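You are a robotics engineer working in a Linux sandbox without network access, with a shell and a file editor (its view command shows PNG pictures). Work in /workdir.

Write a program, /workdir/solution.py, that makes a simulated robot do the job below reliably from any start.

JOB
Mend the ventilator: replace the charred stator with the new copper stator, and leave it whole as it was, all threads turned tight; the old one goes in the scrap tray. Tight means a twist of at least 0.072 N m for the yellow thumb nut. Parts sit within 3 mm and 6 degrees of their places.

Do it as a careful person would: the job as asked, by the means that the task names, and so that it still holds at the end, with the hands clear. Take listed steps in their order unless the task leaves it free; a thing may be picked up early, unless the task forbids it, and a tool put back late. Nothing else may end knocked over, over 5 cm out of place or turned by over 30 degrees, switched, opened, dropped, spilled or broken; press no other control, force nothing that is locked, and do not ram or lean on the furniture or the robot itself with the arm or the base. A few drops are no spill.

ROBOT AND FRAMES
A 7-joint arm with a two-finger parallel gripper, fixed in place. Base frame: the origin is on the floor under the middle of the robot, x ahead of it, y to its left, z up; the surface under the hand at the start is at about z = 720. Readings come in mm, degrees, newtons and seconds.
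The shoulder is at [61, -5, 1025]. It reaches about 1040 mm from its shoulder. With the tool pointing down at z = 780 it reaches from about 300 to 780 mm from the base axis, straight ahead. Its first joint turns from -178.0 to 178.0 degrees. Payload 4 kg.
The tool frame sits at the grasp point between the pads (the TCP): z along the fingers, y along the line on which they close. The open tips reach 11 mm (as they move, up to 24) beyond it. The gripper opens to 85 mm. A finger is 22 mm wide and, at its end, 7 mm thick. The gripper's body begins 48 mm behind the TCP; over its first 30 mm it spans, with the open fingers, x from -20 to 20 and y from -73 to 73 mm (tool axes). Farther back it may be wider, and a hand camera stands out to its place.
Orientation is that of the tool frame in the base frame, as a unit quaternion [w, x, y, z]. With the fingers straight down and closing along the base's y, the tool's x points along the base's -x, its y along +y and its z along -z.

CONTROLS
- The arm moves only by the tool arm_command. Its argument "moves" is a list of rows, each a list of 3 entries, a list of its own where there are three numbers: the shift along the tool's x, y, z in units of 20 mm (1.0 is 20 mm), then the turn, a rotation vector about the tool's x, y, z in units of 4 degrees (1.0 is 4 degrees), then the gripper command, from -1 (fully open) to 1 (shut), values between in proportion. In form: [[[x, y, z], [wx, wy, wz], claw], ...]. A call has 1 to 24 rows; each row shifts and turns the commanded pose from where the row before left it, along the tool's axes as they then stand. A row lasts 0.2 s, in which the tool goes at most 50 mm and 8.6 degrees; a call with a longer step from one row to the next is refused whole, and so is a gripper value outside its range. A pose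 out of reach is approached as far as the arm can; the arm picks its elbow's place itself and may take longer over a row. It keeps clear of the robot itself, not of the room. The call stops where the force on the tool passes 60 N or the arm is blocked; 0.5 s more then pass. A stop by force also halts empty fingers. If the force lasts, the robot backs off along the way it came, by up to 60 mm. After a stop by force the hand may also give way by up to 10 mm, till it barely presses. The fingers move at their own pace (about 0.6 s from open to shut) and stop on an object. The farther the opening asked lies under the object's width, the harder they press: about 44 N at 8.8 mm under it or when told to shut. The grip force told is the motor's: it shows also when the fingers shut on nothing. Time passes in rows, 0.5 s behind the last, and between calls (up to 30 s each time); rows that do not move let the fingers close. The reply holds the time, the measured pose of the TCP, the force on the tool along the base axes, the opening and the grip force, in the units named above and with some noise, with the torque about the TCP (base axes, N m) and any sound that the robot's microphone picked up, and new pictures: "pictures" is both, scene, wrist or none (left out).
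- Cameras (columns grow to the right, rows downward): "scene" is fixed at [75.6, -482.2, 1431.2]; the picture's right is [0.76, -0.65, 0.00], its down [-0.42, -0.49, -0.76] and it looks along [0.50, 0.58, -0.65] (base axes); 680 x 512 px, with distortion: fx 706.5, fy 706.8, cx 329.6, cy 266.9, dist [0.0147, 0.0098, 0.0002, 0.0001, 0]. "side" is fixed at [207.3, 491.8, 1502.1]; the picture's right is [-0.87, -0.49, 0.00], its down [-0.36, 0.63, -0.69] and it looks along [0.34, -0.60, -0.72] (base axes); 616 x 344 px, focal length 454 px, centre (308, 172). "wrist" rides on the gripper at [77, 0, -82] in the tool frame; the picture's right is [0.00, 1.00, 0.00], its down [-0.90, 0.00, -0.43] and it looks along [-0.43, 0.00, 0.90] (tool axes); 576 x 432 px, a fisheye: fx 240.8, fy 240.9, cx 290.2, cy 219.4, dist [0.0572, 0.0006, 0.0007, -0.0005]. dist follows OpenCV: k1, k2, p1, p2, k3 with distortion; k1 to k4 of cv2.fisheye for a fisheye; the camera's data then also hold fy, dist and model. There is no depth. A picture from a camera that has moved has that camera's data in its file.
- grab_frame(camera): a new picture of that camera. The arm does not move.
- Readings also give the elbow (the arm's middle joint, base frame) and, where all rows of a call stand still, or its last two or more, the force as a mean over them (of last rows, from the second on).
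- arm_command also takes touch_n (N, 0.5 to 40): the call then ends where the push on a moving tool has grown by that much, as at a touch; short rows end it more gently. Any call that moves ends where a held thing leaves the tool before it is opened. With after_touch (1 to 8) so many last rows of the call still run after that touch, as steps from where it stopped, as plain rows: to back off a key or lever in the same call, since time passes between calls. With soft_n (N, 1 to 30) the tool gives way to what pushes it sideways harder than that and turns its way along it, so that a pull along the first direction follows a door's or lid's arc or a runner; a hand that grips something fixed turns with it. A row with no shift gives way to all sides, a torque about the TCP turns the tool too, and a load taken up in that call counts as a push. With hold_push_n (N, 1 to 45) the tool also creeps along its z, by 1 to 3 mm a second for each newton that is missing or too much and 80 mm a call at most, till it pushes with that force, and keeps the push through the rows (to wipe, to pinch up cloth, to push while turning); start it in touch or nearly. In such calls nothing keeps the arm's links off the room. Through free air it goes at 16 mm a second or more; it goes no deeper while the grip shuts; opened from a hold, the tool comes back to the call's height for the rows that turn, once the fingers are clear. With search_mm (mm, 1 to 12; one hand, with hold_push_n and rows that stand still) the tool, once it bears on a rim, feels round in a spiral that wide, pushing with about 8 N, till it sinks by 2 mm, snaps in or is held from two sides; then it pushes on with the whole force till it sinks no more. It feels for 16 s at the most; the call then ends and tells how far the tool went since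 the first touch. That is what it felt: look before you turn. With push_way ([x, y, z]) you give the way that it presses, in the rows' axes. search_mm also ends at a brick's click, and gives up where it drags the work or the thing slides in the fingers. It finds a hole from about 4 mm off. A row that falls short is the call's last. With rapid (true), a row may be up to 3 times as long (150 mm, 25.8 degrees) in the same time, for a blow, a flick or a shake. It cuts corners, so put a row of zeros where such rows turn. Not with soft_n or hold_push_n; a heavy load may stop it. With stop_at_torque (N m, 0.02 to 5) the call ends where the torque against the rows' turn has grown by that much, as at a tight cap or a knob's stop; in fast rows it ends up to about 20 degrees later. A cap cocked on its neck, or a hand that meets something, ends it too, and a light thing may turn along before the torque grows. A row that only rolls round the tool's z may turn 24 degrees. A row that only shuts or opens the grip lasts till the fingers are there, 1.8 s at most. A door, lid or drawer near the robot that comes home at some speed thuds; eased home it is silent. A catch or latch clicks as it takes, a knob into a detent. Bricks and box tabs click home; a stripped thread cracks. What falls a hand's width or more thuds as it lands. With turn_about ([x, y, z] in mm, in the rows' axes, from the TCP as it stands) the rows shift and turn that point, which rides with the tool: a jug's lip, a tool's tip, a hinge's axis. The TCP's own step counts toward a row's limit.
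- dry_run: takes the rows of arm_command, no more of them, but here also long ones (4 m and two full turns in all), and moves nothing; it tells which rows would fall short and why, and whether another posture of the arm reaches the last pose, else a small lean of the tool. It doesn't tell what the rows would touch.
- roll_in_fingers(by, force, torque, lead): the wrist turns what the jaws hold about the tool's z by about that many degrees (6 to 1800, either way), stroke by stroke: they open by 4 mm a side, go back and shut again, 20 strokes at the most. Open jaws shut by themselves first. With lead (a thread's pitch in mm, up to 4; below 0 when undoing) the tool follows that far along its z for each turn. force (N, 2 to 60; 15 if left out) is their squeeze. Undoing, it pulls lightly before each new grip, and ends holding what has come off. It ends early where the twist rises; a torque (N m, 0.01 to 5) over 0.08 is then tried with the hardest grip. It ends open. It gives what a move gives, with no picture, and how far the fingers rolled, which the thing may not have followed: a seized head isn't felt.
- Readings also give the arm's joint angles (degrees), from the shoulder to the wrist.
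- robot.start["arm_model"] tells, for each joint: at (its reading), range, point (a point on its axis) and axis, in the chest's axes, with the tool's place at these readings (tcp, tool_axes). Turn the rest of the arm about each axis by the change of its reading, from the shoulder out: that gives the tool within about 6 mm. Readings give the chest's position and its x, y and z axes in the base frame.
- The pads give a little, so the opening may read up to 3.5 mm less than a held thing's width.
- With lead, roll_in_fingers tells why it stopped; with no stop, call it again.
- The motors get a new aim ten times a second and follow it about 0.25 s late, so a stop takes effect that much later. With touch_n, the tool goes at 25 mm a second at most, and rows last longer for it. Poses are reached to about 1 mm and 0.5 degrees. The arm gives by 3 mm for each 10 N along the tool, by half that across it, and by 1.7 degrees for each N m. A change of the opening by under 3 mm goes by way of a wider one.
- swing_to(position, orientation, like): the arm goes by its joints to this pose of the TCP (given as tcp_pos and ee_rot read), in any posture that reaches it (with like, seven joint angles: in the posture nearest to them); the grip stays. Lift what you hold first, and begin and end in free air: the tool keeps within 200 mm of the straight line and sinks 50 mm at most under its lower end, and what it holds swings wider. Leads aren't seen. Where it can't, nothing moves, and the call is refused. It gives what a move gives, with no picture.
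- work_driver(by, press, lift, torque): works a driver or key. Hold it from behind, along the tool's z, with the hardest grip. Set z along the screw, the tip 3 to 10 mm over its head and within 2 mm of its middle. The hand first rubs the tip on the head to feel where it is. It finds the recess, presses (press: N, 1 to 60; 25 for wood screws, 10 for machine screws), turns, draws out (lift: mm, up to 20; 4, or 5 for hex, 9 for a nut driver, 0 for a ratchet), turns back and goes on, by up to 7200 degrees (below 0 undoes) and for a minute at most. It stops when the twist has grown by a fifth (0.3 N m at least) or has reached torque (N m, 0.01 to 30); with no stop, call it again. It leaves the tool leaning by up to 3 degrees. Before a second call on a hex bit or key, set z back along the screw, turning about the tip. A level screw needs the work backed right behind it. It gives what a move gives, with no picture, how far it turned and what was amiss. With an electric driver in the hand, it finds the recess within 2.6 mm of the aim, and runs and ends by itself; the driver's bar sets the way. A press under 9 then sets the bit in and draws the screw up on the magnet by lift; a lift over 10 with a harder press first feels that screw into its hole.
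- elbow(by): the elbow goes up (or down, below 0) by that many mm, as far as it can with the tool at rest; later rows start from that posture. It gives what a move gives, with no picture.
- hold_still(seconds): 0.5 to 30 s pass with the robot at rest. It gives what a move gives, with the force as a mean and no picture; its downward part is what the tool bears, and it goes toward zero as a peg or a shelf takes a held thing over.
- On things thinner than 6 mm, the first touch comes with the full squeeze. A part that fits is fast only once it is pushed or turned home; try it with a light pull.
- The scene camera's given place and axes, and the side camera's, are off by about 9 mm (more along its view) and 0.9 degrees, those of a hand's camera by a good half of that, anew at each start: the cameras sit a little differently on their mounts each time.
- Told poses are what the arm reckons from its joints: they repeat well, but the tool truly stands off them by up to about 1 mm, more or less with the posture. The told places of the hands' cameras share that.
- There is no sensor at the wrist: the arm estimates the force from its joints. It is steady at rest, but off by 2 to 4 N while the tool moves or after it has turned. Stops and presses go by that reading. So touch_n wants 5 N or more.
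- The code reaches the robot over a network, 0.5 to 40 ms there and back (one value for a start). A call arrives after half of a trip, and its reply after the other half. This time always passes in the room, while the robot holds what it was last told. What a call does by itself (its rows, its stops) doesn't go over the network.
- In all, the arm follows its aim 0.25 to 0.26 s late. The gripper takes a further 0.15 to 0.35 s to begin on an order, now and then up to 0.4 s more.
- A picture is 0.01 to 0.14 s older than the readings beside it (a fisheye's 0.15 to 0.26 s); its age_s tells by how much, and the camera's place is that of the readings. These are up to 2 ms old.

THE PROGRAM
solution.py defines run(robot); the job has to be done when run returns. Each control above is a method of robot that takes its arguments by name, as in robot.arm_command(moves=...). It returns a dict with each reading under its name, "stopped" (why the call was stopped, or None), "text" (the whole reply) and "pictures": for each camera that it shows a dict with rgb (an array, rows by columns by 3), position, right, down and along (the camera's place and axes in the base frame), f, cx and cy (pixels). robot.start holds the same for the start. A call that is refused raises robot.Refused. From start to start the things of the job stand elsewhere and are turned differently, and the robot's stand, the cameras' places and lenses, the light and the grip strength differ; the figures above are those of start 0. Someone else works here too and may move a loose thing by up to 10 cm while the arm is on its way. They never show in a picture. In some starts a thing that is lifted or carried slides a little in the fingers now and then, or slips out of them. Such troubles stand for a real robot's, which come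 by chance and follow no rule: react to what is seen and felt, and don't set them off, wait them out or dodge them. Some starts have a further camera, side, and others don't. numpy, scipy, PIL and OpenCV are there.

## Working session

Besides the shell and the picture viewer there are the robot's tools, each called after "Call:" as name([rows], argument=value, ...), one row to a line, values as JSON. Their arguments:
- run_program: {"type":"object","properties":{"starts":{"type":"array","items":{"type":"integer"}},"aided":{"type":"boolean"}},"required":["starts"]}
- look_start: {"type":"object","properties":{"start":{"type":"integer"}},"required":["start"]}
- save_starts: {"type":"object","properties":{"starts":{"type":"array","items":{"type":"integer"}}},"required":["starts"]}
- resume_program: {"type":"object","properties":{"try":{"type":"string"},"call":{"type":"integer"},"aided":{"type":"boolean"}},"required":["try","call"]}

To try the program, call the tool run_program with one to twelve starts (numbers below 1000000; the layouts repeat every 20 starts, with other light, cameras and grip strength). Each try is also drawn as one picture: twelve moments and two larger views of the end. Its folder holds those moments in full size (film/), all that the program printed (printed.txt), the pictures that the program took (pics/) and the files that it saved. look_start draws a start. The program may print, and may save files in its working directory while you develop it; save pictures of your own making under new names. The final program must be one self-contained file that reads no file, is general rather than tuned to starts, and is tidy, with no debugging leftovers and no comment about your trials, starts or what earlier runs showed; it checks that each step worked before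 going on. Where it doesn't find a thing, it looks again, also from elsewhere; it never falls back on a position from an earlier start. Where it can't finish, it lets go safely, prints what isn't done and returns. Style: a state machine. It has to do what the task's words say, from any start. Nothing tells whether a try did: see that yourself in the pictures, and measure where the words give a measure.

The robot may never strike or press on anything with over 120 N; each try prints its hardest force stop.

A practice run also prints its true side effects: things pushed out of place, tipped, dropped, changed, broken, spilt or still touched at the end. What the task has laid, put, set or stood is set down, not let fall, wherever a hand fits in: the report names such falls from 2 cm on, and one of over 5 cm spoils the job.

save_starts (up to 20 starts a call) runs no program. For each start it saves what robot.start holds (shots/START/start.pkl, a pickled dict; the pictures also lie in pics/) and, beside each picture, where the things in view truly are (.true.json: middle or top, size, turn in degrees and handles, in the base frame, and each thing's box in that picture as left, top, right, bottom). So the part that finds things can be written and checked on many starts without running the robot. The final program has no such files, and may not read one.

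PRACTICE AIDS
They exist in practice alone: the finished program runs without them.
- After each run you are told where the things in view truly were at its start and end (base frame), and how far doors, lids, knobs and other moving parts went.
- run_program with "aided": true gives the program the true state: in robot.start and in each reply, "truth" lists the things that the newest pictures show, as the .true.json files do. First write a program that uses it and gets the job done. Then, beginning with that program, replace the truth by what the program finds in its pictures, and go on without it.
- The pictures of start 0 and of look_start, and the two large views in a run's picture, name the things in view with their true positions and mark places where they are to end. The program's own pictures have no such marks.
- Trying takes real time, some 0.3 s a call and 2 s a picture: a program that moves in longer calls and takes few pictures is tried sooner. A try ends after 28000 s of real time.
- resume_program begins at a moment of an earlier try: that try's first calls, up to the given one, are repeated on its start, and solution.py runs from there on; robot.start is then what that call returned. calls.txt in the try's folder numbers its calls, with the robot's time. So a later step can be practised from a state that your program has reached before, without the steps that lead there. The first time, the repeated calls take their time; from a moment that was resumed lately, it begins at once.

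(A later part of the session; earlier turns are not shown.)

```bash
cd /workdir && cat src/job.py
```

```text
# ---------------------------------------------------------------- the thumb nuts


@dataclass(frozen=True)
class Stroke:
    """A way of turning a nut. The bridge leaves little room, so the pads take it off their middle."""
    depth: float  # of the TCP, under where the shut fingers touch the top of the seated nut
    lever: float  # from the TCP to the nut's axis
    swing: float

    def count(self, travel):
        return int(np.ceil(travel / (0.94 * THREAD_PITCH * self.swing / 360)))


THREAD_PITCH = 0.8
FIRM, DEEP, HIGH = Stroke(9.2, 6.0, 30.0), Stroke(9.2, 7.5, 54.0), Stroke(3.2, 4.0, 94.0)
CLEAR_OF_BRIDGE, OFF_THREAD = 2.1, 5.0  # how far out a nut can be taken by HIGH strokes, and comes free
RUNNING, TIGHTENING, LOOSENING = 15.0, 24.0, 26.0  # squeezes; at TIGHTENING the pads slip at about 0.15 N m
UNDO, DO_UP = 1, -1


class Nut:
    """Works one nut on its stud."""

    def __init__(self, bench, name):
        self.arm, self.seat = bench.arm, bench.seats[name].origin
        handy = self.arm.bearing(self.seat) + HANDY_YAW
        self.yaw = handy + wrap(bench.seats[name].yaw - handy, 180)
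        self.side = np.sign(attitude(self.yaw)[:, 0] @ (self.seat - bench.centre)) * -1
        self.seated_top = None
        self.top = self.seat[2] + NUT.height + tip_reach(0)

    def hand(self, lever, yaw, z, width):
        return Hand(self.seat - self.side * lever * attitude(yaw)[:, 0], yaw, width=width).at_height(z)

    def above(self):
        return self.hand(HIGH.lever, self.yaw, self.top + OFF_THREAD + 7, 0.0)

    def height(self):
        """How far the nut stands out, by touching its top with shut fingers."""
        arm = self.arm
        arm.to_height(self.above().pos[2])
        arm.grip(0.0)
        arm.move(self.above(), rest=1)
        if not arm.touch_down(self.top - 5, 5):
            raise Setback("there is no nut on the stud")
        if self.seated_top is None:
            self.top = self.seated_top = arm.pos[2]
        out = arm.pos[2] - self.top
        arm.to_height(self.above().pos[2])
        return out

    def take_up(self, stroke, sense):
        """Brings the open fingers to the start of a stroke."""
        hand = self.hand(stroke.lever, self.yaw - sense * stroke.swing / 2, self.top - stroke.depth, 20.0)
        self.arm.grip(hand.width)
        self.arm.move(hand.at_height(max(hand.pos[2], self.arm.aim.pos[2])))
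        self.arm.home_in(hand)

    def opening_for(self, squeeze):
        return 12.9 - 8.8 * min(squeeze / self.arm.strength, 1)

    def spin(self, stroke, sense, travel):
        self.take_up(stroke, sense)
        self.arm.strokes(self.side * stroke.lever, sense * stroke.swing, stroke.count(travel), self.opening_for(RUNNING))

    def wrench(self, sense, squeeze):
        """One firm stroke; returns True if the nut stood still, so that its corners worked the pads apart."""
        arm, lever = self.arm, self.side * FIRM.lever
        arm.grip(self.opening_for(squeeze))
        widths = [arm.width]
        for _ in range(3):
            arm.turn_about(lever, sense * FIRM.swing / 3)
            widths.append(arm.width)
        arm.grip(20.0)
        arm.turn_about(lever, -sense * FIRM.swing)
        return np.ptp(widths) > 0.45

    def follows_pull(self):
        """Whether the held nut comes up with a light pull."""
        arm = self.arm
        before, rest_at = arm.pos[2], arm.aim.pos[2]
        arm.to_height(rest_at + 2.5, rest=2)
        free = arm.pos[2] - before > 1.5
        arm.to_height(rest_at)
        return free

    def undo(self):
        """Turns the nut off its thread and leaves it between the fingers."""
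        arm, out = self.arm, self.height()
        for _ in range(3):
            if out < CLEAR_OF_BRIDGE - 0.3:
                self.take_up(FIRM, UNDO)
                for _ in range(2):
                    self.wrench(UNDO, LOOSENING)
                self.spin(DEEP, UNDO, CLEAR_OF_BRIDGE - out)
                out = self.height()
        if out < CLEAR_OF_BRIDGE - 0.3:
            raise Setback("it does not turn")
        self.spin(HIGH, UNDO, max(OFF_THREAD - 0.8 - out, 0))
        for _ in range(14):
            arm.grip(self.opening_for(19))
            arm.turn_about(self.side * HIGH.lever, HIGH.swing)
            if self.follows_pull():
                return
            arm.grip(20.0)
            arm.turn_about(self.side * HIGH.lever, -HIGH.swing)
        raise Setback("it does not come off its thread")

    def start(self):
        """Catches the thread with the nut that is held against the stud."""
        arm = self.arm
        arm.grip(self.opening_for(22))
        arm.to_height(arm.aim.pos[2] - 1)
        arm.turn_about(self.side * HIGH.lever, -80)

    def do_up(self):
        """Runs the nut down and tightens it until the pads slip on it."""
        out = self.height()
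        for again in range(4):
            if again and out > OFF_THREAD - 1:
                self.take_up(HIGH, DO_UP)
                self.start()
            if out > 0.25:
                if out > CLEAR_OF_BRIDGE + 0.3:
                    self.spin(HIGH, DO_UP, out - CLEAR_OF_BRIDGE)
                self.spin(DEEP, DO_UP, min(out, CLEAR_OF_BRIDGE + 0.3))
                out = self.height()
        if out > 0.25:
            raise Setback("it does not run down its thread")
        self.take_up(FIRM, DO_UP)
        slips = []
        while sum(slips[-4:]) < 3 and len(slips) < 18:
            slips.append(self.wrench(DO_UP, TIGHTENING))
        if sum(slips[-4:]) < 3 or abs(self.height()) > 0.5:
            raise Setback("it is not tight")


# ---------------------------------------------------------------- the job

STEPS = ([(name, "table") for name in ("cap", "impeller", "collar", "nut 1", "nut 2", "bridge")]
         + [("rotor", "rest"), ("old stator", "tray")]
         + [(name, "ventilator") for name in ("new stator", "rotor", "bridge", "nut 1", "nut 2", "collar", "impeller", "cap")]
         + [("old stator", "tray")])
ROUNDS_PER_STEP = 16
MOST_PITCH = 68.0  # with more, the wrist would meet the table


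class State(enum.Enum):
    SURVEY, LOCATE, UNSCREW, PICK, LIFT, PARK, SCRAP, INSERT, SCREW, PRESS, WITHDRAW, RECOVER, GIVE_UP, END = range(14)


class Repair:
    """The state machine. Each state is the method of that name, and returns the next state."""

    def __init__(self, robot):
        self.bench = Bench(robot)
        self.arm = self.bench.arm
        self.steps = list(STEPS)
        self.rounds = 0  # that the present step has taken
        self.placed = set()  # the parts that stand as the hand left them
        self.nuts = {}
        self.surveyed, self.trouble = False, ""

    @property
    def name(self):
        return self.steps[0][0]

    @property
    def goal(self):
        return self.steps[0][1]

    @property
    def kind(self):
        return KINDS[self.name]

    def run(self):
        state = State.SURVEY
        while state is not State.END:
            try:
                state = getattr(self, state.name.lower())()
            except Setback as setback:
                self.trouble = str(setback)
                self.rounds += 1
                state = State.RECOVER if self.rounds < ROUNDS_PER_STEP else State.GIVE_UP

    # Grasps

    def grasp_offset(self):
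        """Where the upright part's origin lies in tool axes when it is held."""
        nut = self.nuts.get(self.name)
        return np.array([nut.side * HIGH.lever if nut else 0.0, 0.0, self.kind.grip])

    def grasp(self):
        """The best pose of the hand for taking the part as it lies."""
        bench, kind, pose = self.bench, self.kind, self.bench.poses[self.name]
        width = kind.width + 18
        if not pose.toppled:
            hands = [bench.hand_at(pose.origin, self.grasp_offset(), pose.yaw + hold, 0, width) for hold in kind.holds]
        elif pose.tilt < 135:
            point, offset = pose.points(kind.flank * Z), (tip_reach(kind.width) - 5) * Z
            hands = [bench.hand_at(point, offset, heading(pose.axes[:, 2]) + turn, pitch, width)
                     for turn, pitch in ((180, -15), (0, 0))]
        else:
            offset = [-5, 0, tip_reach(2 * kind.radius) - 8]
            hands = [bench.hand_at(pose.origin, offset, pose.yaw + turn, -15, 85) for turn in (90, 270)]
        return bench.handiest(hands, *(bench.stack() if bench.on_spindle(self.name, pose) else [self.name]))

    def lean(self):
        """The pitch of the hand at which the held part is upright."""
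        up = self.bench.held.axes[:, 2]
        return wrap(np.degrees(np.arctan2(up[0], -up[2])) - 45) + 45

    def hands_for(self, seat):
        """The poses of the hand that bring the held part to a seat."""
        held, pitch, period = self.bench.held, self.lean(), self.kind.period or 15
        yaw = seat.yaw - heading(attitude(0, pitch) @ held.axes[:, 0])
        return [self.bench.hand_at(seat.origin, held.origin, yaw + turn, pitch, self.arm.gripped + 16)
                for turn in range(0, 360, period)]

    def held_as_taken(self):
        """Looks at the part in the fingers and notes where it is; returns False if it has slid."""
        bench, kind, views = self.bench, self.kind, [self.bench.look()]
        expected = bench.carried()
        seen = max(refine(views, kind, expected, [X, Y], [Z] if kind.period else []),
                   best_fit(views, kind, [expected], [X, Y], 10), key=lambda pose: pose.score)
        if seen.score < 0.75 * SEEN:
            return False
        steady = abs((seen.origin - expected.origin) @ self.arm.axes[:, 0]) < 1.2 + kind.grip / 80
        bench.held = bench.in_tool_axes(Pose(seen.axes, (seen.origin + expected.origin) / 2) if steady else seen)
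        return steady

    def let_go(self, pose):
        width = min(self.arm.gripped + 16, 85.0)
        self.bench.put(pose)
        self.arm.grip(width)
        self.arm.to_height(min(self.arm.aim.pos[2] + HOVER, self.arm.ceiling(self.arm.aim)), step=20)

    # States

    def survey(self):
        self.bench.survey()
        self.surveyed = True
        return State.LOCATE

    def locate(self):
        """Looks at the step's part: goes on to the next step if it is where it should be, else fetches it."""
        bench, name = self.bench, self.name
        if name not in bench.seats:
            bench.gauge()
            self.nuts = {nut: Nut(bench, nut) for nut in ("nut 1", "nut 2")}
        bench.find(name, lambda: bench.cleared(self.grasp().raised(HOVER)))
        place = bench.whereabouts(name)
        if place == "ventilator":
            bench.poses[name] = bench.seats[name]
        if place == self.goal and name in self.placed:
            self.steps.pop(0)
            self.rounds = 0
            return State.LOCATE if self.steps else State.WITHDRAW
        self.rounds += 1
        if self.rounds > ROUNDS_PER_STEP:
            raise Setback("it does not stay in its place")
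        if name in self.nuts and bench.on_spindle(name, bench.poses[name]):
            return State.SCREW if self.goal == "ventilator" else State.UNSCREW
        return State.PICK

    def unscrew(self):
        bench, nut = self.bench, self.nuts[self.name]
        self.placed.discard(self.name)
        self.arm.move(nut.above().at_height(self.arm.aim.pos[2]))
        nut.undo()
        self.arm.grip(0.0)
        bench.poses[self.name] = bench.seats[self.name].raised(OFF_THREAD)
        bench.take(self.name)
        return State.LIFT

    def pick(self):
        arm, hand = self.arm, self.grasp()
        self.placed.discard(self.name)
        arm.aim = replace(arm.aim, width=hand.width)
        arm.move(hand.at_height(arm.aim.pos[2]))
        arm.home_in(hand.raised(min(self.kind.height + 4, arm.aim.pos[2] - hand.pos[2])))
        arm.touch_down(hand.pos[2], 8)
        if arm.pos[2] > hand.pos[2] + 3:
            raise Setback("something is in the way of the fingers")
        arm.grip(0.0)
        expected = self.kind.width if self.bench.poses[self.name].tilt < 135 else 2 * self.kind.radius
        if abs(arm.width - expected) > 3.5:
            raise Setback("the fingers did not close on it")
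        arm.strength = arm.squeeze
        self.bench.take(self.name)
        self.bench.held.origin[1] = 0.0
        return State.LIFT

    def lift(self):
        """Draws the part straight up; puts it back if it snags or brings the rotor along."""
        arm, bench, start = self.arm, self.bench, self.bench.carried()
        fitted, low = bench.on_spindle(self.name, start), arm.aim.pos[2]
        rise = bench.terrain.level + self.kind.entry + 12 - start.origin[2] if fitted else 30.0
        snagged = not arm.draw_up(low + rise)
        if fitted and self.name == "bridge" and not snagged:
            rotor = bench.recognise("rotor", [bench.look()], bench.seats["rotor"])
            snagged = rotor.score < SEEN or rotor.origin[2] > bench.seats["rotor"].origin[2] + 5
        if snagged:
            arm.touch_down(low - 2, 10)
            self.let_go(bench.carried())
            raise Setback("it does not come away freely")
        return self.destination()

    def destination(self):
        if self.name == "rotor":
            return State.INSERT
        if abs(self.lean()) > 20 or self.goal == "table":
            return State.PARK
        return State.SCRAP if self.goal == "tray" else State.INSERT

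    def lower_onto(self, hand):
        """Brings the load down until it rests; it may have slid in the fingers."""
        self.bench.travel(self.bench.cleared(hand.raised(20)))
        if not self.arm.touch_down(hand.pos[2] - 20):
            raise Setback("there is nothing under it")
        if self.arm.pos[2] > hand.pos[2] + 14:
            self.arm.to_height(self.arm.pos[2] + HOVER)
            raise Setback("something is in its way")

    def set_down(self, pitch):
        """Brings the load to rest on a bare place; gives the pose that it has there."""
        arm, bench, kind, held = self.arm, self.bench, self.kind, self.bench.held
        turns = (80, 100, 260, 280) if pitch or abs(self.lean()) > 20 else (HANDY_YAW, 100, 170, 65, 205)

        def hands_at(place):
            yaws = [arm.bearing(place) + turn for turn in turns]
            return [bench.hand_at(resting(kind, attitude(yaw, pitch) @ held.axes, place).origin, held.origin,
                                  yaw, pitch, arm.gripped + 16) for yaw in yaws]

        self.lower_onto(bench.free_places(kind.radius, hands_at)[0])
        pose = bench.carried()
        return resting(kind, pose.axes, np.r_[bulk(kind, pose)[:2], bench.terrain.level])

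    def park(self):
        """Sets the part on the table, tipping it towards upright if it is held on its side."""
        pose = self.set_down(min(self.lean(), MOST_PITCH) if self.lean() > 20 else 0.0)
        if self.name == "rotor":  # it cannot stand there, but the touch has told how deep it is held
            self.bench.held = self.bench.in_tool_axes(pose)
            return State.INSERT
        settled = max(ways_to_lie(self.kind, True), key=lambda axes: np.trace(axes.T @ pose.axes))
        self.let_go(resting(self.kind, settled, np.r_[bulk(self.kind, pose)[:2], self.bench.terrain.level]))
        self.placed.add(self.name)
        return State.LOCATE

    def find_home(self, home):
        bench = self.bench
        bench.find(home, lambda: bench.overlook(bench.poses[home].origin, self.arm.bearing(bench.poses[home].origin) + 90, 130))
        return bench.poses[home]

    def scrap(self):
        seat = self.find_home("tray").raised(TRAY_FLOOR)
        hands = self.hands_for(seat) + self.hands_for(Pose(spin(90) @ seat.axes, seat.origin))
        self.lower_onto(self.bench.handiest(hands, "tray"))
        self.let_go(Pose(self.bench.carried().axes, seat.origin))
        self.placed.add(self.name)
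        return State.LOCATE

    def sink_to(self, z):
        """Lowers the part into its seat, feeling for the way in where it stops short."""
        arm = self.arm
        for _ in range(4):
            if not arm.touch_down(z - 6):
                return False
            stopped_at = arm.pos[2]
            if stopped_at > z + 2:
                arm.feel_around()
            if arm.pos[2] < z + 2:
                return True
            if arm.pos[2] > stopped_at - 2:
                return False
        return False

    def insert(self):
        """Lowers the part onto its shaft or studs, or the rotor into its rest."""
        arm, bench, kind, name = self.arm, self.bench, self.kind, self.name
        if self.goal == "rest":
            seat, depth = self.find_home("rest").raised(REST_SEAT), KINDS["rest"].height - REST_SEAT
        else:
            seat, depth = bench.seats[name], kind.entry - kind.seat
        short = OFF_THREAD if name in self.nuts else 2.0 if name == "cap" else 0.0
        if name in self.nuts:
            yaw = self.nuts[name].yaw + 40
        else:
            yaw = bench.handiest(self.hands_for(seat), self.goal, *bench.stack()).yaw
        bench.travel(bench.cleared(bench.hand_at(seat.origin, bench.held.origin, yaw, self.lean()).raised(depth + 12)))
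        for twist in (0.0, 2.0, -2.0):
            if not self.held_as_taken():
                break
            if kind.period:
                yaw = min((hand.yaw for hand in self.hands_for(seat)), key=lambda other: abs(other - yaw))
            hand = bench.hand_at(seat.origin, bench.held.origin, yaw + twist, self.lean())
            arm.home_in(hand.raised(depth + 5))
            if self.sink_to(hand.pos[2] + short):
                return self.release_in(seat)
            arm.to_height(hand.pos[2] + depth + 12, step=8)
        raise Setback("it does not go in")

    def release_in(self, seat):
        if self.name == "cap":
            self.arm.touch_down(self.arm.pos[2] - 8, 12)
            self.let_go(seat)
            return State.PRESS
        if self.name in self.nuts:
            self.bench.put(seat)
            self.nuts[self.name].start()
            self.arm.grip(20.0)
            return State.SCREW
        self.let_go(seat)
        self.placed.add(self.name)
        return State.LOCATE

    def screw(self):
        self.nuts[self.name].do_up()
        self.placed.add(self.name)
        self.arm.to_height(self.arm.aim.pos[2] + 15)
        self.arm.grip(self.kind.width + 18)
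        return State.LOCATE

    def press(self):
        """Presses the cap home with shut fingers, and checks its height."""
        arm = self.arm
        top = self.bench.seats["cap"].origin + (self.kind.height + tip_reach(0)) * Z
        arm.grip(0.0)
        arm.move(replace(arm.aim, pos=top + 10 * Z))
        if not arm.touch_down(top[2] - 15, 14) or abs(arm.pos[2] - top[2]) > 2:
            raise Setback("it is not home")
        arm.to_height(top[2] + 27)
        arm.grip(self.kind.width + 18)
        self.placed.add("cap")
        return State.LOCATE

    def withdraw(self):
        with contextlib.suppress(Setback):
            self.bench.travel(self.bench.cleared(self.bench.lookout(*LOOKOUTS[2])))
        print("The ventilator is mended, and the charred stator is in the scrap tray.")
        return State.END

    def back_off(self):
        arm = self.arm
        arm.gripped = 0.0
        arm.grip(min(max(arm.width, arm.aim.width) + 10, 85.0))
        arm.to_height(min(arm.aim.pos[2] + HOVER, arm.ceiling(arm.aim)))

    def recover(self):
        """After a setback: a part still in the hand is set down to be taken anew; one that fell is looked for."""
        bench = self.bench
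        if self.arm.carries:
            return State.PARK
        if bench.load:
            bench.put(bench.carried())
            bench.lose(self.name)
        self.back_off()
        return State.LOCATE if self.surveyed else State.SURVEY

    def give_up(self):
        """Lays down what the hand holds, stands clear and tells what is left to do."""
        with contextlib.suppress(Setback):
            if self.arm.carries:
                self.let_go(self.set_down(MOST_PITCH if self.name == "rotor" and self.lean() < 20 else 0.0))
        with contextlib.suppress(Setback):
            if self.arm.carries:
                self.arm.touch_down(self.bench.terrain.level)
            self.back_off()
        print(f"Not done ({self.trouble}): " + ", ".join(f"{name} to the {goal}" for name, goal in self.steps))
        return State.END


def run(robot):
    Repair(robot).run()
```

```bash
cd /workdir && ls runs | tail -20 && head -40 runs/026_start18/detail.txt && head -20 runs/026_start18/calls.txt && cat dev.py
```

```text
022_start5
022_start6
023_start13
024_start13
025_start0
025_start13
025_start5
025_start6
026_start1
026_start10
026_start12
026_start13
026_start15
026_start17
026_start18
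026_start2
026_start3
026_start4
026_start7
026_start8
t=0 STATE SURVEY [('cap', 'table')] 0
   t=4 n=1 p=[ 430.2   -0.9 1050.8] e=[ 0.2 -0.9  0.8] y=90.0 pi=0 F=[-2.1, -0.8, -0.7] w=85.1 gf=0.0 j=[ -7   9  -8  95   1  75 -91] []  
   t=5 n=1 p=[ 430.2   -0.8 1050.7] e=[ 0.2 -0.8  0.7] y=90.0 pi=0 F=[-1.8, -1.0, -1.2] w=85.1 gf=0.1 j=[ -7   9  -8  95   1  75 -91] ['pictur']  
t=5 PIC 0 cap_survey
   t=8 n=5 p=[ 494.9 -161.3  969.2] e=[ 1.2 -0.7 -0.8] y=90.0 pi=0 F=[-0.8, -1.8, 0.6] w=85.1 gf=0.0 j=[-21  25  -1  89   0  66 -69] []  
   t=9 n=1 p=[ 493.9 -160.9  969.6] e=[ 0.2 -0.3 -0.4] y=90.0 pi=0 F=[-1.0, -1.1, -0.1] w=85.1 gf=0.1 j=[-21  25  -1  89   0  66 -69] ['pictur']  
t=9 PIC 1 cap_survey
   t=12 n=11 p=[493.  260.  970.8] e=[-0.7  0.6  0.8] y=90.0 pi=0 F=[-1.7, -1.6, 0.1] w=85.1 gf=0.2 j=[  27   30   -7   80    4   70 -124] []  
   t=12 n=1 p=[493.  259.9 970.7] e=[-0.7  0.5  0.7] y=90.0 pi=0 F=[-3.4, -0.9, -0.1] w=85.1 gf=0.1 j=[  26   30   -7   80    4   70 -124] ['pictur']  
t=12 PIC 2 cap_survey
   t=15 n=12 p=[473.6 -30.6 970.2] e=[-0.1 -0.   0.2] y=180.0 pi=0 F=[-3.1, -1.2, 0.5] w=85.1 gf=0.1 j=[-24  21 -26  98  10  64  -5] []  
   t=16 n=1 p=[473.7 -30.6 970.2] e=[-0.  -0.   0.2] y=180.0 pi=0 F=[-2.2, 0.1, 0.5] w=85.1 gf=0.1 j=[-23  21 -26  98  10  64  -5] ['pictur']  
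t=16 PIC 3 cap_survey
   t=17 n=1 p=[473.7 -30.5 970.2] e=[-0.   0.1  0.2] y=180.0 pi=0 F=[-2.7, 0.2, 0.5] w=85.1 gf=0.0 j=[-23  21 -26  98  10  64  -5] []  
   t=21 n=12 p=[ 463.9 -209.7  790.1] e=[0.2 0.9 0.1] y=180.0 pi=0 F=[-0.6, -1.5, -0.3] w=0.0 gf=33.1 j=[-39  41 -17 103  18  39  12] []  
   t=24 n=24 p=[ 463.3 -209.7  751. ] e=[0. 0. 0.] y=180.2 pi=-0 F=[-1.7, -1.5, 2.6] w=0.0 gf=32.9 j=[-38  45 -15 104  19  33  11] ['touch_'] stopped in row 15: the force on the tool changed by as much as was ask 
   t=25 n=2 p=[ 464.2 -210.   797.8] e=[ 0.9 -0.3  1. ] y=180.2 pi=-0 F=[-2.4, -0.1, -0.4] w=0.0 gf=33.5 j=[-39  40 -17 103  17  40  12] []  
   t=26 n=1 p=[ 463.7 -209.7  797. ] e=[0.4 0.  0.2] y=180.2 pi=-0 F=[-2.5, 0.6, 0.3] w=0.0 gf=32.4 j=[-39  40 -17 103  17  40  12] []  
   t=30 n=13 p=[ 464.1 -210.6  790.8] e=[ 0.4 -0.   0.8] y=255.0 pi=0 F=[-1.3, 0.6, 0.2] w=84.8 gf=0.0 j=[-50  45 -36 103  37  44  71] []  
   t=30 n=1 p=[ 464.2 -210.6  790.9] e=[ 0.5 -0.   0.9] y=255.0 pi=0 F=[-0.4, 0.2, 0.6] w=84.8 gf=0.1 j=[-50  45 -36 103  37  44  71] ['pictur']  
t=30 PIC 4 cap_survey
   t=34 n=13 p=[ 464.9 -211.   791.3] e=[ 1.2 -0.4  1.3] y=180.0 pi=0 F=[0.2, -1.4, -0.2] w=84.8 gf=0.1 j=[-38  41 -16 103  17  39  12] []  
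   t=34 n=1 p=[ 464.  -211.2  791.2] e=[ 0.3 -0.6  1.2] y=180.0 pi=0 F=[-0.4, -0.4, -0.8] w=84.8 gf=0.0 j=[-38  41 -16 103  17  39  12] ['pictur']  
t=34 PIC 5 cap_survey
   t=38 n=13 p=[ 464.  -210.9  791.1] e=[ 0.3 -0.3  1.1] y=105.0 pi=0 F=[-0.3, -0.1, -0.6] w=84.8 gf=0.1 j=[-25  39   4 104  -4  37 -44] []  
   t=38 n=1 p=[ 464.1 -211.   791.1] e=[ 0.4 -0.4  1.1] y=105.0 pi=0 F=[0.0, -0.8, -0.9] w=84.8 gf=0.1 j=[-25  39   4 104  -4  37 -44] ['pictur']  
t=38 PIC 6 cap_survey
t=38 SPOT tray 0.75 [ 138.9 -230.     0. ] yaw 89 tilt 0 ERR [-1.5  0.4  6.8] -0.5 cpu 1.9
t=38 SPOT rest 0.77 [119.1 129.9   0. ] yaw 0 tilt 0 ERR [-1.3  0.4  6.8] 0.0 cpu 0.7
t=38 SPOT new stator 0.57 [-40.9 178.3   0. ] yaw 115 tilt 0 ERR [-0.4 -0.3  6.8] 0.4 cpu 1.6
t=38 SURVEY [499.5 -34.5 726.8] mount [-2.87, 2.98, -15.35, 0.2, -0.09, -0.02] ERR [-0.5  0.8  6.8] -0.2
t=38 STATE LOCATE [('cap', 'table')] 0
   t=49 n=3 p=[ 463.5 -211.   903.7] e=[-0.2 -0.4  1.4] y=105.0 pi=0 F=[0.7, -1.9, -1.4] w=84.8 gf=0.1 j=[-24  28   5  98  -3  54 -45] []  
   t=52 n=8 p=[500.7 -34.2 925.4] e=[1.2 0.3 0.6] y=134.8 pi=0 F=[-2.2, 0.7, 0.2] w=40.3 gf=0.1 j=[ -7  25  -4  98   2  57 -43] []  
   t=52 n=1 p=[500.4 -34.7 925.1] e=[ 0.9 -0.2  0.3] y=134.8 pi=0 F=[-2.0, 0.0, 0.5] w=40.3 gf=0.1 j=[ -7  25  -4  98   2  57 -43] ['pictur']  
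t=52 PIC 7 cap_locate
t=52 SEE cap spindle 0.55 [499.5 -34.5 851.6] yaw 29.8 tilt 0 d [ 0.   0.  -1.2] ERR [-0.5  0.5  5.6] 0.0 cpu 0.2
t=52 STATE PICK [('cap', 'table')] 1
   t=54 n=1 p=[500.4 -34.7 925.1] e=[ 0.9 -0.2  0.3] y=134.8 pi=0 F=[-1.7, -0.3, -0.1] w=40.3 gf=0.1 j=[ -7  25  -4  98   2  57 -43] []  
   t=55 n=3 p=[500.4 -34.4 905.4] e=[0.9 0.1 0.6] y=134.8 pi=0 F=[-0.9, -0.7, 0.8] w=40.3 gf=0.1 j=[ -7  27  -4 100   2  54 -43] []  
1 3.5 s swing_to
2 4.3 s arm_command
3 5.0 s arm_command
4 8.0 s arm_command
5 8.7 s arm_command
6 11.5 s arm_command
7 12.2 s arm_command
8 15.3 s arm_command
9 16.0 s arm_command
10 16.8 s arm_command
11 20.6 s arm_command
12 24.1 s arm_command
13 25.0 s arm_command
14 25.7 s arm_command
15 29.7 s arm_command
16 30.4 s arm_command
17 33.6 s arm_command
18 34.4 s arm_command
19 37.6 s arm_command
20 38.4 s arm_command


# ---- development hooks
import pickle, time, traceback
cv2.setNumThreads(1)
np.set_printoptions(suppress=True, precision=1, linewidth=200)
_log = open('detail.txt', 'w'); _S = dict(n=0, truth=None, job=None, all={})
_N = {'cap':'white nose cap','impeller':'blue impeller','collar':'brown oil collar','nut 1':'yellow thumb nut','nut 2':'yellow thumb nut','bridge':'bearing bridge','rotor':'small rotor','old stator':'charred stator','new stator':'copper stator','rest':'rotor rest','tray':'scrap tray'}
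def say(*x, loud=False):
    j = _S['job']; t = j.arm.reply['time_s'] if j else 0
    print(f't={t:.0f}', *x, file=_log, flush=True)
    if loud: print(f't={t:.0f}', *x)
def _err(name, pose):
    l = [t for t in _S['all'].get(_N.get(name), [])]
    if not l: return ''
    t = min(l, key=lambda t: apart(np.array(t['centre']), pose.origin)); k = KINDS[name]
    if t['tilt'] > 10: return f"TRUE tilt {t['tilt']} c {t['centre']}"
    p = np.array(t['centre'], float); p[2] = np.mean(t['foot_top_z']) - k.height / 2
    if name == 'impeller': p += spin(t['yaw'] + 90) @ [0, 10.7, 0]
    y = t['yaw'] + (45 if name == 'bridge' or 'stator' in name else 0)
    return f"ERR {pose.origin - p} {wrap(pose.yaw - y, k.period) if k.period else 0:.1f}"
def _hook(cls, fn):
    def deco(new):
        old = getattr(cls, fn); setattr(cls, fn, lambda self, *a, **k: new(old, self, *a, **k))
    return deco
@_hook(Arm, 'send')
def _(old, a, rows, **o):
    try: return old(a, rows, **o)
    finally:
        r = a.reply; h = [l for l in r['text'].split('\n') if 'heard' in l or 'went since' in l]
        if r.get('truth') and 'pictures' in o:
            _S['truth'] = r['truth']
            for n in set(t['name'] for t in r['truth']): _S['all'][n] = [t for t in r['truth'] if t['name'] == n]
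        print(f"   t={r['time_s']:.0f} n={len(rows)} p={a.pos} e={a.pos-a.aim.pos} y={a.aim.yaw:.1f} pi={a.aim.pitch:.0f} F={r['force']} w={r['grip_width']} gf={r['grasp_force']} j={np.round(r['joint angles']).astype(int)}", [k[:6] for k in o], (r['stopped'] or '')[:70], h or '', file=_log, flush=True)
@_hook(Bench, 'look')
def _(old, b):
    v = old(b); a = b.arm; j = _S['job']
    d = dict(a.reply['pictures']['wrist']); d.update(tcp=a.reply['tcp_pos'], q=a.reply['ee_rot'], truth=a.reply.get('truth'), w=a.width, mount=b.mount, poses={n: (p.axes, p.origin.copy()) for n, p in b.poses.items()})
    d['rgb'] = cv2.imencode('.png', d['rgb'])[1]
    tag = (j.name.replace(' ', '') if j.steps else 'end') + '_' + _S.get('state', '')
    pickle.dump(d, open(f"{_S['n']:03d}_{tag}.pkl", 'wb')); say('PIC', _S['n'], tag); _S['n'] += 1
    return v
@_hook(Bench, 'recognise')
def _(old, b, name, views, guess):
    t = time.process_time(); p = old(b, name, views, guess)
    say('SEE', name, 'spindle' if b.on_spindle(name, guess) else 'free', f'{p.score:.2f}', p.origin, f'yaw {p.yaw:.1f} tilt {p.tilt:.0f} d', p.origin - guess.origin, _err(name, p), f'cpu {time.process_time()-t:.1f}', loud=p.score < SEEN); return p
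@_hook(Bench, 'pick_out')
def _(old, b, name, *a):
    t = time.process_time(); lost = name in b.lost; ok = old(b, name, *a); p = b.poses.get(name)
    say('SPOT', name, *((f'{p.score:.2f}', p.origin - b.centre, f'yaw {p.yaw:.0f} tilt {p.tilt:.0f}', _err(name, p)) if ok else ('none',)), f'cpu {time.process_time()-t:.1f}', loud=lost or not ok); return ok
@_hook(Bench, 'survey')
def _(old, b):
    old(b); say('SURVEY', b.centre, 'mount', np.round(b.mount, 2).tolist(), _err('impeller', b.seats['impeller']))
@_hook(Bench, 'gauge')
def _(old, b):
    c = b.centre.copy(); old(b); say('GAUGE', b.centre, b.centre - c, f"{b.seats['bridge'].yaw:.2f}", _err('bridge', b.seats['bridge']))
@_hook(Repair, 'held_as_taken')
def _(old, j):
    h = j.bench.held; ok = old(j); g = j.bench.held
    say('HELD', j.name, ok, h.origin, g.origin - h.origin, f'{wrap(g.yaw - h.yaw):.1f}', _S.get('fit'), _err(j.name, j.bench.carried()), loud=not ok); return ok
_bf = best_fit
def best_fit(v, k, poses, *a):
    p = _bf(v, k, poses, *a); _S['fit'] = f'{p.score:.2f} {p.origin - poses[0].origin}'; return p
@_hook(Repair, 'sink_to')
def _(old, j, z):
    ok = old(j, z); say('SINK', j.name, ok, f'{j.arm.pos[2] - z:.1f}', loud=not ok); return ok
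for _n in ('height', 'wrench', 'follows_pull'):
    def _w(old, n, *a, _n=_n):
        r = old(n, *a); say('NUT', _n, round(float(r), 2)); return r
    _hook(Nut, _n)(_w)
for _s in State:
    def _w(old, j, _s=_s):
        _S['state'] = _s.name.lower(); say('STATE', _s.name, j.steps[:1], j.rounds)
        try: return old(j)
        except Setback as e:
            say('SETBACK', _s.name, j.steps[:1], e, 'at', j.arm.pos - (j.bench.centre if j.bench.poses else 0), loud=True); raise
    if _s is not State.END: _hook(Repair, _s.name.lower())(_w)
def _flat(d): return {n: (p.axes, p.origin.copy()) for n, p in d.items()}
@_hook(Repair, 'locate')
def _(old, j):
    b = j.bench; T = b.terrain
    pickle.dump(dict(mount=b.mount, poses=_flat(b.poses), seats=_flat(b.seats), lost=_flat(b.lost), grid=T.grid[100, 100], misses=T.misses.clip(0, 9).astype('u1'), bare=T.ever_bare, steps=j.steps, placed=j.placed,
                     tops={n: v.seated_top for n, v in j.nuts.items()}, strength=j.arm.strength, yaw=j.arm.aim.yaw, width=j.arm.aim.width), open(f"snap{j.arm.reply['time_s']:06.1f}.pk", 'wb'))
    return old(j)
def restore(robot, f):
    robot.start.setdefault('arm_model', pickle.load(open('/workdir/shots/0/start.pkl', 'rb'))['arm_model'])
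    d = pickle.load(open(f, 'rb')); j = _S['job'] = Repair(robot); b = j.bench
    b.mount = d['mount']; b.poses, b.seats, b.lost = ({n: Pose(*p) for n, p in d[k].items()} for k in ('poses', 'seats', 'lost'))
    b.terrain = Terrain(d['grid']); b.terrain.misses = d['misses'].astype(int); b.terrain.ever_bare = d['bare']
    j.steps, j.placed, j.surveyed = d['steps'], d['placed'], True
    j.arm.strength, j.arm.aim.yaw, j.arm.aim.width = d['strength'], d['yaw'], d['width']; j.arm.resync()
    for n, top in d['tops'].items():
        j.nuts[n] = Nut(b, n)
        if top: j.nuts[n].top = j.nuts[n].seated_top = top
    b.survey = lambda: None
    return j
def guarded(f):
    try: f()
    except Exception: say(traceback.format_exc()[-700:], loud=True)
def run(robot):
    _S['job'] = Repair(robot); guarded(_S['job'].run)
```

```bash
cd /workdir && cat dat.py | head -70; ls runs/026_start18 | head -30; for d in runs/026_start*; do echo $d; grep -m1 "touch_" $d/detail.txt | cut -c1-150; done
```

```text
import pickle,glob,cv2,numpy as np,os,re
RUNS=sorted(glob.glob('runs/02[01]_start*'),key=lambda r:int(r.split('start')[1]))
def load(f):
    d=pickle.load(open(f,'rb'))
    if d['rgb'].ndim<3: d['rgb']=cv2.imdecode(d['rgb'],1)
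    return d
def find(run,tag): return sorted(glob.glob(f'{run}/[0-9][0-9][0-9]_{tag}.pkl'))
def sheet(ims,cols,f='v/a.png',labels=None):
    H=max(i.shape[0] for i in ims); W=max(i.shape[1] for i in ims)
    ims=[np.ascontiguousarray(np.pad(i,((0,H-i.shape[0]),(0,W-i.shape[1]),(0,0)))) for i in ims]
    for i,l in zip(ims,labels or []): cv2.putText(i,str(l),(3,12),0,0.42,(255,255,0),1)
    while len(ims)%cols: ims.append(np.zeros_like(ims[0]))
    cv2.imwrite(f,np.vstack([np.hstack(ims[i:i+cols]) for i in range(0,len(ims),cols)])[:,:,::-1])
def lib(*names):
    g={}; exec(compile(''.join(open(f'src/{n}.py').read()+'\n' for n in ('head','arm','camera')+names),'lib','exec'),g); return g
def tr(d,name): return [t for t in d['truth'] if t['name']==name]
def centre(run): return np.array(tr(load(find(run,'survey')[2]),'white nose cap')[0]['centre'][:2]+[0.])
NAMES=dict(cap='white nose cap',impeller='blue impeller',collar='brown oil collar',nut='yellow thumb nut',bridge='bearing bridge',rotor='small rotor',old='charred stator',new='copper stator',rest='rotor rest',tray='scrap tray',leaflet='ventilator leaflet')
from scipy.spatial.transform import Rotation as Rot
def hand(d): return (np.array(d['tcp'],float),Rot.from_quat(np.roll(d['q'],-1)).as_matrix(),d['w'])
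def Rz(a): return Rot.from_euler('z',a,degrees=True).as_matrix()
HT=dict(cap=21,impeller=22,collar=8,nut=15,bridge=26,rotor=105,old=38,new=38,rest=22,tray=28)
YOFF=dict(impeller=0,bridge=45,old=45,new=45)
def true_pose(d,k,near=None):
    l=tr(d,NAMES[k])
    if not l: return None
    near=np.array(d['tcp']) if near is None else near
    t=min(l,key=lambda t:np.linalg.norm(np.array(t['centre'][:2])-near[:2]))
    p=np.array(t['centre'],float); p[2]=np.mean(t['foot_top_z'])-HT[k]/2
    if k=='impeller': p+=Rz(t['yaw']+90)@[0,10.7,0]
    return t['yaw']+YOFF.get(k,0),p,t['tilt']
def overlay(d,v,pts,centre=None,half=60,size=330):
    u=v.pixels(pts); c=np.round((u.min(0)+u.max(0))/2 if centre is None else centre).astype(int)
    half=int(max(half,np.ptp(u,axis=0).max()*0.6)); x0,y0=c-half; sc=size/(2*half)
    im=np.pad(d['rgb'],((400,400),(400,400),(0,0)))[y0+400:y0+400+2*half,x0+400:x0+400+2*half]
    im=cv2.resize((255*(im/255.)**0.75).astype(np.uint8),(size,size),interpolation=cv2.INTER_CUBIC)
    for p in (u-[x0,y0]+0.5)*sc-0.5: cv2.circle(im,tuple(np.round(p*16).astype(int)),7,(255,0,60),-1,cv2.LINE_AA,4)
    return im
def view_of(g,d): return g['View'](d,hand(d),d['mount'])
SHORT={'new stator':'new','old stator':'old','nut 1':'nut','nut 2':'nut'}
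000_cap_survey.pkl
001_cap_survey.pkl
002_cap_survey.pkl
003_cap_survey.pkl
004_cap_survey.pkl
005_cap_survey.pkl
006_cap_survey.pkl
007_cap_locate.pkl
008_cap_locate.pkl
009_impeller_locate.pkl
010_impeller_locate.pkl
011_impeller_locate.pkl
012_impeller_locate.pkl
013_impeller_locate.pkl
014_impeller_locate.pkl
015_impeller_locate.pkl
016_impeller_locate.pkl
calls.txt
detail.txt
film
film.png
pics
printed.txt
snap0038.4.pk
snap0068.2.pk
snap0069.0.pk
snap0083.3.pk
snap0094.5.pk
snap0105.5.pk
snap0116.2.pk
runs/026_start1
   t=33 n=24 p=[428.9 250.7 744. ] e=[0. 0. 0.] y=179.8 pi=0 F=[-0.5, 0.0, 1.4] w=0.0 gf=23.2 j=[ 21  46 -19 106  26  32 -57] ['touch_'] stopped in ro
runs/026_start10
   t=32 n=24 p=[519.8 -62.7 744. ] e=[0. 0. 0.] y=180.0 pi=-0 F=[-0.1, 0.4, 1.5] w=0.0 gf=34.5 j=[-20  47 -19 102  26  34 -14] ['touch_'] stopped in r
runs/026_start12
   t=25 n=24 p=[516.8  98.2 743.6] e=[0. 0. 0.] y=179.9 pi=-0 F=[-1.6, 0.5, 0.5] w=0.0 gf=31.0 j=[  2  47 -16 102  21  34 -30] ['touch_'] stopped in r
runs/026_start13
   t=34 n=24 p=[564.5 240.5 743.7] e=[0. 0. 0.] y=180.0 pi=0 F=[-1.4, -1.0, 1.0] w=0.0 gf=25.6 j=[ 15  55 -19  81  22  47 -41] ['touch_'] stopped in r
runs/026_start15
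   t=37 n=24 p=[ 418.1 -261.5  744.6] e=[0. 0. 0.] y=179.8 pi=-0 F=[-0.7, 0.0, -0.3] w=0.0 gf=32.2 j=[-42  44  -9 107  13  30  25] ['touch_'] stopped 
runs/026_start17
   t=34 n=24 p=[492.3 243.8 743.7] e=[0. 0. 0.] y=179.8 pi=-0 F=[1.0, -0.6, 0.2] w=0.0 gf=27.6 j=[ 17  50 -20  95  25  39 -50] ['touch_'] stopped in r
runs/026_start18
   t=24 n=24 p=[ 463.3 -209.7  751. ] e=[0. 0. 0.] y=180.2 pi=-0 F=[-1.7, -1.5, 2.6] w=0.0 gf=32.9 j=[-38  45 -15 104  19  33  11] ['touch_'] stopped 
runs/026_start2
   t=23 n=24 p=[466.5 197.9 744.1] e=[0. 0. 0.] y=180.1 pi=0 F=[0.0, -0.4, 1.0] w=0.0 gf=31.7 j=[ 14  46 -18 105  24  32 -47] ['touch_'] stopped in ro
runs/026_start3
   t=33 n=24 p=[476.3 295.3 743.6] e=[0. 0. 0.] y=179.7 pi=-0 F=[-0.2, -1.1, 2.2] w=0.0 gf=33.1 j=[ 22  52 -22  93  26  41 -57] ['touch_'] stopped in 
runs/026_start4
   t=34 n=24 p=[418.4 241.  743.9] e=[0. 0. 0.] y=179.7 pi=-0 F=[-1.0, -0.3, 1.1] w=0.0 gf=33.4 j=[ 21  45 -19 109  27  31 -58] ['touch_'] stopped in 
runs/026_start7
   t=34 n=24 p=[417.8 192.2 743.9] e=[0. 0. 0.] y=179.9 pi=-0 F=[-0.9, -0.3, 2.7] w=0.0 gf=24.9 j=[ 17  43 -16 114  26  26 -52] ['touch_'] stopped in 
runs/026_start8
   t=23 n=24 p=[419.6 255.8 744. ] e=[0. 0. 0.] y=180.1 pi=0 F=[-0.6, -1.5, -0.7] w=0.0 gf=35.1 j=[ 22  46 -20 107  28  32 -60] ['touch_'] stopped in 
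```

```bash
cd /workdir && cat src/camera.py src/terrain.py
```

```text
# ---------------------------------------------------------------- pictures

# Each paint's red and blue cast against the table's, how far these may stray, and its range of brightness (logs).
PAINTS = {
    "white": (0.25, -0.03, 0.10, -1.3, 1.0),
    "steel": (0.22, -0.01, 0.09, -1.1, 0.5),
    "soot": (0.31, -0.04, 0.10, -2.0, -0.7),
    "shadow": (0.15, 0.00, 0.50, -3.0, -1.0),
    "brass": (0.38, -0.35, 0.18, -1.5, 0.5),
    "brown": (0.51, -0.17, 0.15, -1.6, 0.0),
    "copper": (0.62, -0.30, 0.22, -1.3, 0.3),
    "wood": (0.48, -0.37, 0.12, -1.0, 0.4),
    "yellow": (0.42, -0.78, 0.30, -1.6, 0.5),
    "red": (1.10, -0.07, 0.40, -1.3, 0.3),
    "blue": (-0.34, 0.29, 0.26, -1.0, 0.7),
}


def sample(image, pixels):
    """Bilinear look-up at an array of (column, row) pairs; zero outside the picture."""
    flat = np.float32(pixels).reshape(-1, 2)
    padded = np.pad(flat, ((0, 1000 - len(flat) % 1000), (0, 0))).reshape(-1, 1000, 2)
    found = cv2.remap(image, padded, None, cv2.INTER_LINEAR).reshape(-1, *image.shape[2:])
    return found[:len(flat)].reshape(pixels.shape[:-1] + image.shape[2:])


def smooth(image, sigma):
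    return cv2.GaussianBlur(np.float32(image), (0, 0), sigma)


def ground_grid(centre, half, step, z):
    span = np.arange(-half, half + step / 2, step)
    x, y = np.meshgrid(centre[0] + span, centre[1] + span, indexing="ij")
    return np.stack([x, y, np.full_like(x, z)], -1)


class View:
    """A picture of the hand camera: its geometry, and its colours measured against those of the table."""

    def __init__(self, picture, hand, mount):
        self.hand = hand  # TCP, tool axes and opening
        self.told_pos = np.array(picture["position"], float)
        self.told_axes = Rotation.from_matrix(
            np.array([picture["right"], picture["down"], picture["along"]], float).T).as_matrix()
        self.focal = np.array([picture["f"], picture["fy"]])
        self.centre = np.array([picture["cx"], picture["cy"]])
        self.lens = np.r_[np.array(picture["dist"])[::-1], 1.0]
        self.remount(mount)

        light = np.log(np.float32(picture["rgb"]) + 12)
        colour = np.dstack([light.mean(2), light[..., 0] - light[..., 1], light[..., 2] - light[..., 1]])
        soft = smooth(colour, 1.5)
        teal = (soft[..., 0] > 3.9) & (soft[..., 1] < -0.08) & (soft[..., 1] > -0.7) & (np.abs(soft[..., 2]) < 0.25)
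        self.colour = colour - (np.median(soft[teal], axis=0) if teal.any() else np.float32([4.9, -0.3, 0.0]))
        self.soft = smooth(self.colour, 1.0)
        self.table = (np.hypot(self.soft[..., 1], 1.4 * self.soft[..., 2]) < 0.13) & (self.soft[..., 0] > -1.0)
        levels = np.exp(self.colour @ np.float32([[1, 1, 1], [2, -1, -1], [-1, -1, 2]] / np.array([[1], [3], [3]])))
        self.contrast = np.dstack([levels.mean(2), 1.6 * (levels[..., 0] - levels[..., 1]),
                                   1.4 * (levels[..., 2] - levels[..., 1])])
        self.blind = np.zeros(self.table.shape, np.uint8)
        self.edge_maps, self.paint_maps = {}, {}

    def remount(self, mount):
        """Applies the camera's shift (mm) and turn (degrees) on its mount."""
        self.pos = self.told_pos + self.told_axes @ mount[:3]
        self.axes = self.told_axes @ Rotation.from_rotvec(mount[3:], degrees=True).as_matrix()

    def pixels(self, points):
        local = (np.asarray(points, float) - self.pos) @ self.axes
        radius = np.maximum(np.hypot(local[..., 0], local[..., 1]), 1e-9)
        angle = np.arctan2(radius, local[..., 2])
        scale = angle * np.polyval(self.lens, angle * angle) / radius
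        return local[..., :2] * scale[..., None] * self.focal + self.centre

    def rays(self, pixels):
        plane = (np.asarray(pixels, float) - self.centre) / self.focal
        angle = radius = np.maximum(np.hypot(plane[..., 0], plane[..., 1]), 1e-9)
        for _ in range(6):
            angle = radius / np.polyval(self.lens, angle * angle)
        sideways = plane * (np.sin(angle) / radius)[..., None]
        return np.concatenate([sideways, np.cos(angle)[..., None]], -1) @ self.axes.T

    def on_level(self, pixels, z):
        rays = self.rays(pixels)
        return self.pos + rays * ((z - self.pos[2]) / rays[..., 2])[..., None]

    def without(self, clouds):
        """The same view, blind where these clouds of points stand."""
        view = copy.copy(self)
        view.blind = self.blind.copy()
        for points in clouds:
            outline = cv2.convexHull(np.int32(np.clip(self.pixels(points), -2000, 2000).round()))
            cv2.fillConvexPoly(view.blind, outline, 255)
            cv2.polylines(view.blind, [outline], True, 255, 3)
        return view

    def shows(self, points):
        """True for the points that lie in the picture, not in a blind area and not behind the gripper."""
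        pixels = self.pixels(points)
        seen = (np.linalg.norm(pixels - self.centre, axis=-1) < 265) & (pixels[..., 1] > 2) & (pixels[..., 1] < 380)
        seen &= sample(self.blind, pixels) < 128
        tcp, axes, width = self.hand
        eye, tips, half = (self.pos - tcp) @ axes, tip_reach(width), width / 2
        towards = (points - self.pos) @ axes + 1e-9
        for side, (depth, inner, outer, end) in itertools.product(
                (1, -1), ((12, -1.5, 9, tips + 1), (13, 4, 26, tips - 8), (20, -half, 40, -30))):
            low = (np.array([-depth, side * (half + inner), -120]) - eye) / towards
            high = (np.array([depth, side * (half + outer), end]) - eye) / towards
            seen &= np.minimum(low, high).max(-1) > np.minimum(np.maximum(low, high).min(-1), 1)
        return seen

    def paint(self, name):
        """How much each pixel looks like a paint, from 0 to 1."""
        if name not in self.paint_maps:
            red, blue, stray, dark, bright = PAINTS[name]
            off = ((self.soft[..., 1] - red) ** 2 + (self.soft[..., 2] - blue) ** 2) / stray ** 2
            beyond = np.maximum(between(self.soft[..., 0], dark, bright), 0) / 0.2
            self.paint_maps[name] = np.float32(1 / (1 + off * off + beyond * beyond))
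        return self.paint_maps[name]

    def edges(self, sigma):
        """The colour gradients' structure tensor (xx, xy, yy) at one scale."""
        if sigma not in self.edge_maps:
            rows, columns = np.gradient(smooth(self.contrast, sigma), axis=(0, 1))
            tensor = np.dstack([(columns * columns).sum(2), (columns * rows).sum(2), (rows * rows).sum(2)])
            self.edge_maps[sigma] = np.float32(tensor * (1 + sigma * sigma))
        return self.edge_maps[sigma]


def match_speckles(first, second, grid, patch, reach):
    """Pairs of table points at which two flattened pictures show the same speckles."""
    pairs, spacing = [], grid[1, 0, 0] - grid[0, 0, 0]
    places = range(patch + reach, len(grid) - patch - reach, patch)
    for i, j in itertools.product(places, places):
        window = np.s_[i - patch:i + patch + 1, j - patch:j + patch + 1]
        if min(first[1][window].mean(), second[1][window].mean()) < 0.8:
            continue
        around = np.s_[i - patch - reach:i + patch + reach + 1, j - patch - reach:j + patch + reach + 1]
        fit = cv2.matchTemplate(second[0][around], first[0][window], cv2.TM_CCOEFF_NORMED)
        _, best, _, (b, a) = cv2.minMaxLoc(fit)
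        if best > 0.5 and 0 < a < 2 * reach and 0 < b < 2 * reach:
            before, after = fit[[a - 1, a], [b, b - 1]], fit[[a + 1, a], [b, b + 1]]
            shift = np.array([a, b]) - reach + 0.5 * (before - after) / (before + after - 2 * best - 1e-9)
            pairs.append((grid[i, j], grid[i, j] + np.r_[shift * spacing, 0]))
    return np.array(pairs)


def calibrate(views, centre, table):
    """Finds how the hand camera sits on its mount, by making all views agree on the table's speckles."""
    mount = np.zeros(6)
    for spacing, reach, patch in ((1.2, 24, 22), (0.7, 7, 26), (0.7, 4, 26)):
        grid, flat = ground_grid(centre, 260, spacing, table), []
        for view in views:
            view.remount(mount)
            pixels = view.pixels(grid)
            clean = sample(np.float32(cv2.erode(np.uint8(view.table), np.ones((5, 5)))), pixels) > 0.99
            clean = np.float32(clean & (np.linalg.norm(pixels - view.centre, axis=-1) < 230))
            shade = sample(np.ascontiguousarray(view.colour[..., 0]), pixels)
            wide = smooth(shade * clean, 5 / spacing) / (smooth(clean, 5 / spacing) + 1e-6)
            flat.append(((smooth(shade, 1 / spacing) - wide) * clean, clean))
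        links = []
        for i, j in itertools.combinations(range(len(views)), 2):
            pairs = match_speckles(flat[i], flat[j], grid, patch, reach)
            if len(pairs):
                links.append((views[i], views[i].pixels(pairs[:, 0]), views[j], views[j].pixels(pairs[:, 1])))
        if len(links) < 3:
            raise Setback("the table shows too little to calibrate the hand camera")

        def misfit(trial):
            for view in views:
                view.remount(trial)
            return np.concatenate([(one.on_level(here, table) - other.on_level(there, table))[:, :2].ravel()
                                   for one, here, other, there in links])

        mount = least_squares(misfit, mount, loss="soft_l1", f_scale=0.4).x
    errors = np.abs(misfit(mount))
    if len(errors) < 100 or np.median(errors) > 1.0:
        raise Setback("the hand camera's views do not agree")
    return mount


# ---------------------------------------------------------------- what stands on the table


def widen(image, cells):
    return cv2.dilate(np.float32(image), cv2.getStructuringElement(cv2.MORPH_ELLIPSE, (2 * cells + 1,) * 2))


@functools.cache
def hand_cloud(width):
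    """Points all over the hand, its camera and the wrist, in tool axes."""
    half, tips = width / 2, tip_reach(width)
    boxes = [((-11, half, -25), (11, half + 8, tips)), ((-13, half + 4, -50), (13, min(half + 26, 73), tips - 24)),
             ((-20, 0, -80), (20, 73, -38)), ((40, 0, -120), (103, 26, -57))]
    points = [point for box in boxes
              for point in itertools.product(*(np.linspace(a, b, int((b - a) / 12) + 2) for a, b in zip(*box)))]
    points += [(radius * np.cos(angle), radius * np.sin(angle), z) for angle in np.linspace(0, np.pi, 12)
               for radius, z in [(30, -78)] + [(47, z) for z in range(-78, -360, -15)]]
    return np.concatenate([points, np.array(points) * [1, -1, 1]])


class Terrain:
    """A map of the table: where the pictures last showed it bare, and how high things stand on it."""
    CELL = 5.0

    def __init__(self, centre):
        self.level = centre[2]
        self.grid = ground_grid(centre, 500, self.CELL, self.level)
        self.misses = np.full(self.grid.shape[:2], 2)  # pictures in a row that did not show the cell bare
        self.ever_bare = np.zeros(self.misses.shape, bool)

    def cells(self, points):
        index = np.rint((points[..., :2] - self.grid[0, 0, :2]) / self.CELL).astype(int).clip(0, len(self.grid) - 1)
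        return index[..., 0], index[..., 1]

    def update(self, view):
        shown = view.shows(self.grid) & (apart(self.grid, view.pos) < 1.5 * (view.pos[2] - self.level))
        bare = sample(np.float32(view.table), view.pixels(self.grid)) > 0.5
        self.misses[shown] = np.where(bare, 0, self.misses + 1)[shown]
        self.ever_bare |= shown & bare

    def top(self):
        """The cells within the table's outline."""
        solid = cv2.morphologyEx(np.uint8(self.ever_bare), cv2.MORPH_OPEN, np.ones((5, 5)))
        outlines = cv2.findContours(solid, cv2.RETR_EXTERNAL, cv2.CHAIN_APPROX_SIMPLE)[0]
        if not outlines:
            raise Setback("the table is not in sight")
        corners = cv2.boxPoints(cv2.minAreaRect(max(outlines, key=cv2.contourArea)))
        return cv2.fillConvexPoly(np.zeros_like(solid), np.int32(corners.round()), 1) > 0

    def relief(self, clouds):
        relief = np.zeros(self.misses.shape, np.float32)
        for points in clouds:
            np.maximum.at(relief, self.cells(points), points[:, 2] - self.level)
        return relief

    def strangers(self, clouds):
        """The heights of what the clouds do not explain. Anything large is taken for a leaning, tall sheet."""
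        blocked = (self.misses >= 2) & (widen(self.relief(clouds), 3) == 0)
        blocked = cv2.morphologyEx(np.uint8(blocked), cv2.MORPH_OPEN, np.ones((2, 2)))
        core = (cv2.blur(np.float32(blocked), (31, 31)) > 0.8) & self.top()
        filled = cv2.morphologyEx(blocked, cv2.MORPH_CLOSE, np.ones((9, 9)))
        large = cv2.dilate(np.uint8(core), np.ones((27, 27))) * filled > 0
        rows = np.arange(len(large))[:, None]
        depth = (rows - np.maximum.accumulate(np.where(large, 0, rows), axis=0)) * self.CELL
        return np.where(large, np.minimum(30 + 2.8 * depth, 280), 40.0 * blocked) * self.top()

    def floor(self, heights, hand, body):
        """The lowest height of the TCP at which a body that moves with the hand clears everything."""
        points = body @ hand.axes.T
        return self.level + (heights[self.cells(hand.pos + points)] - points[:, 2]).max()
```

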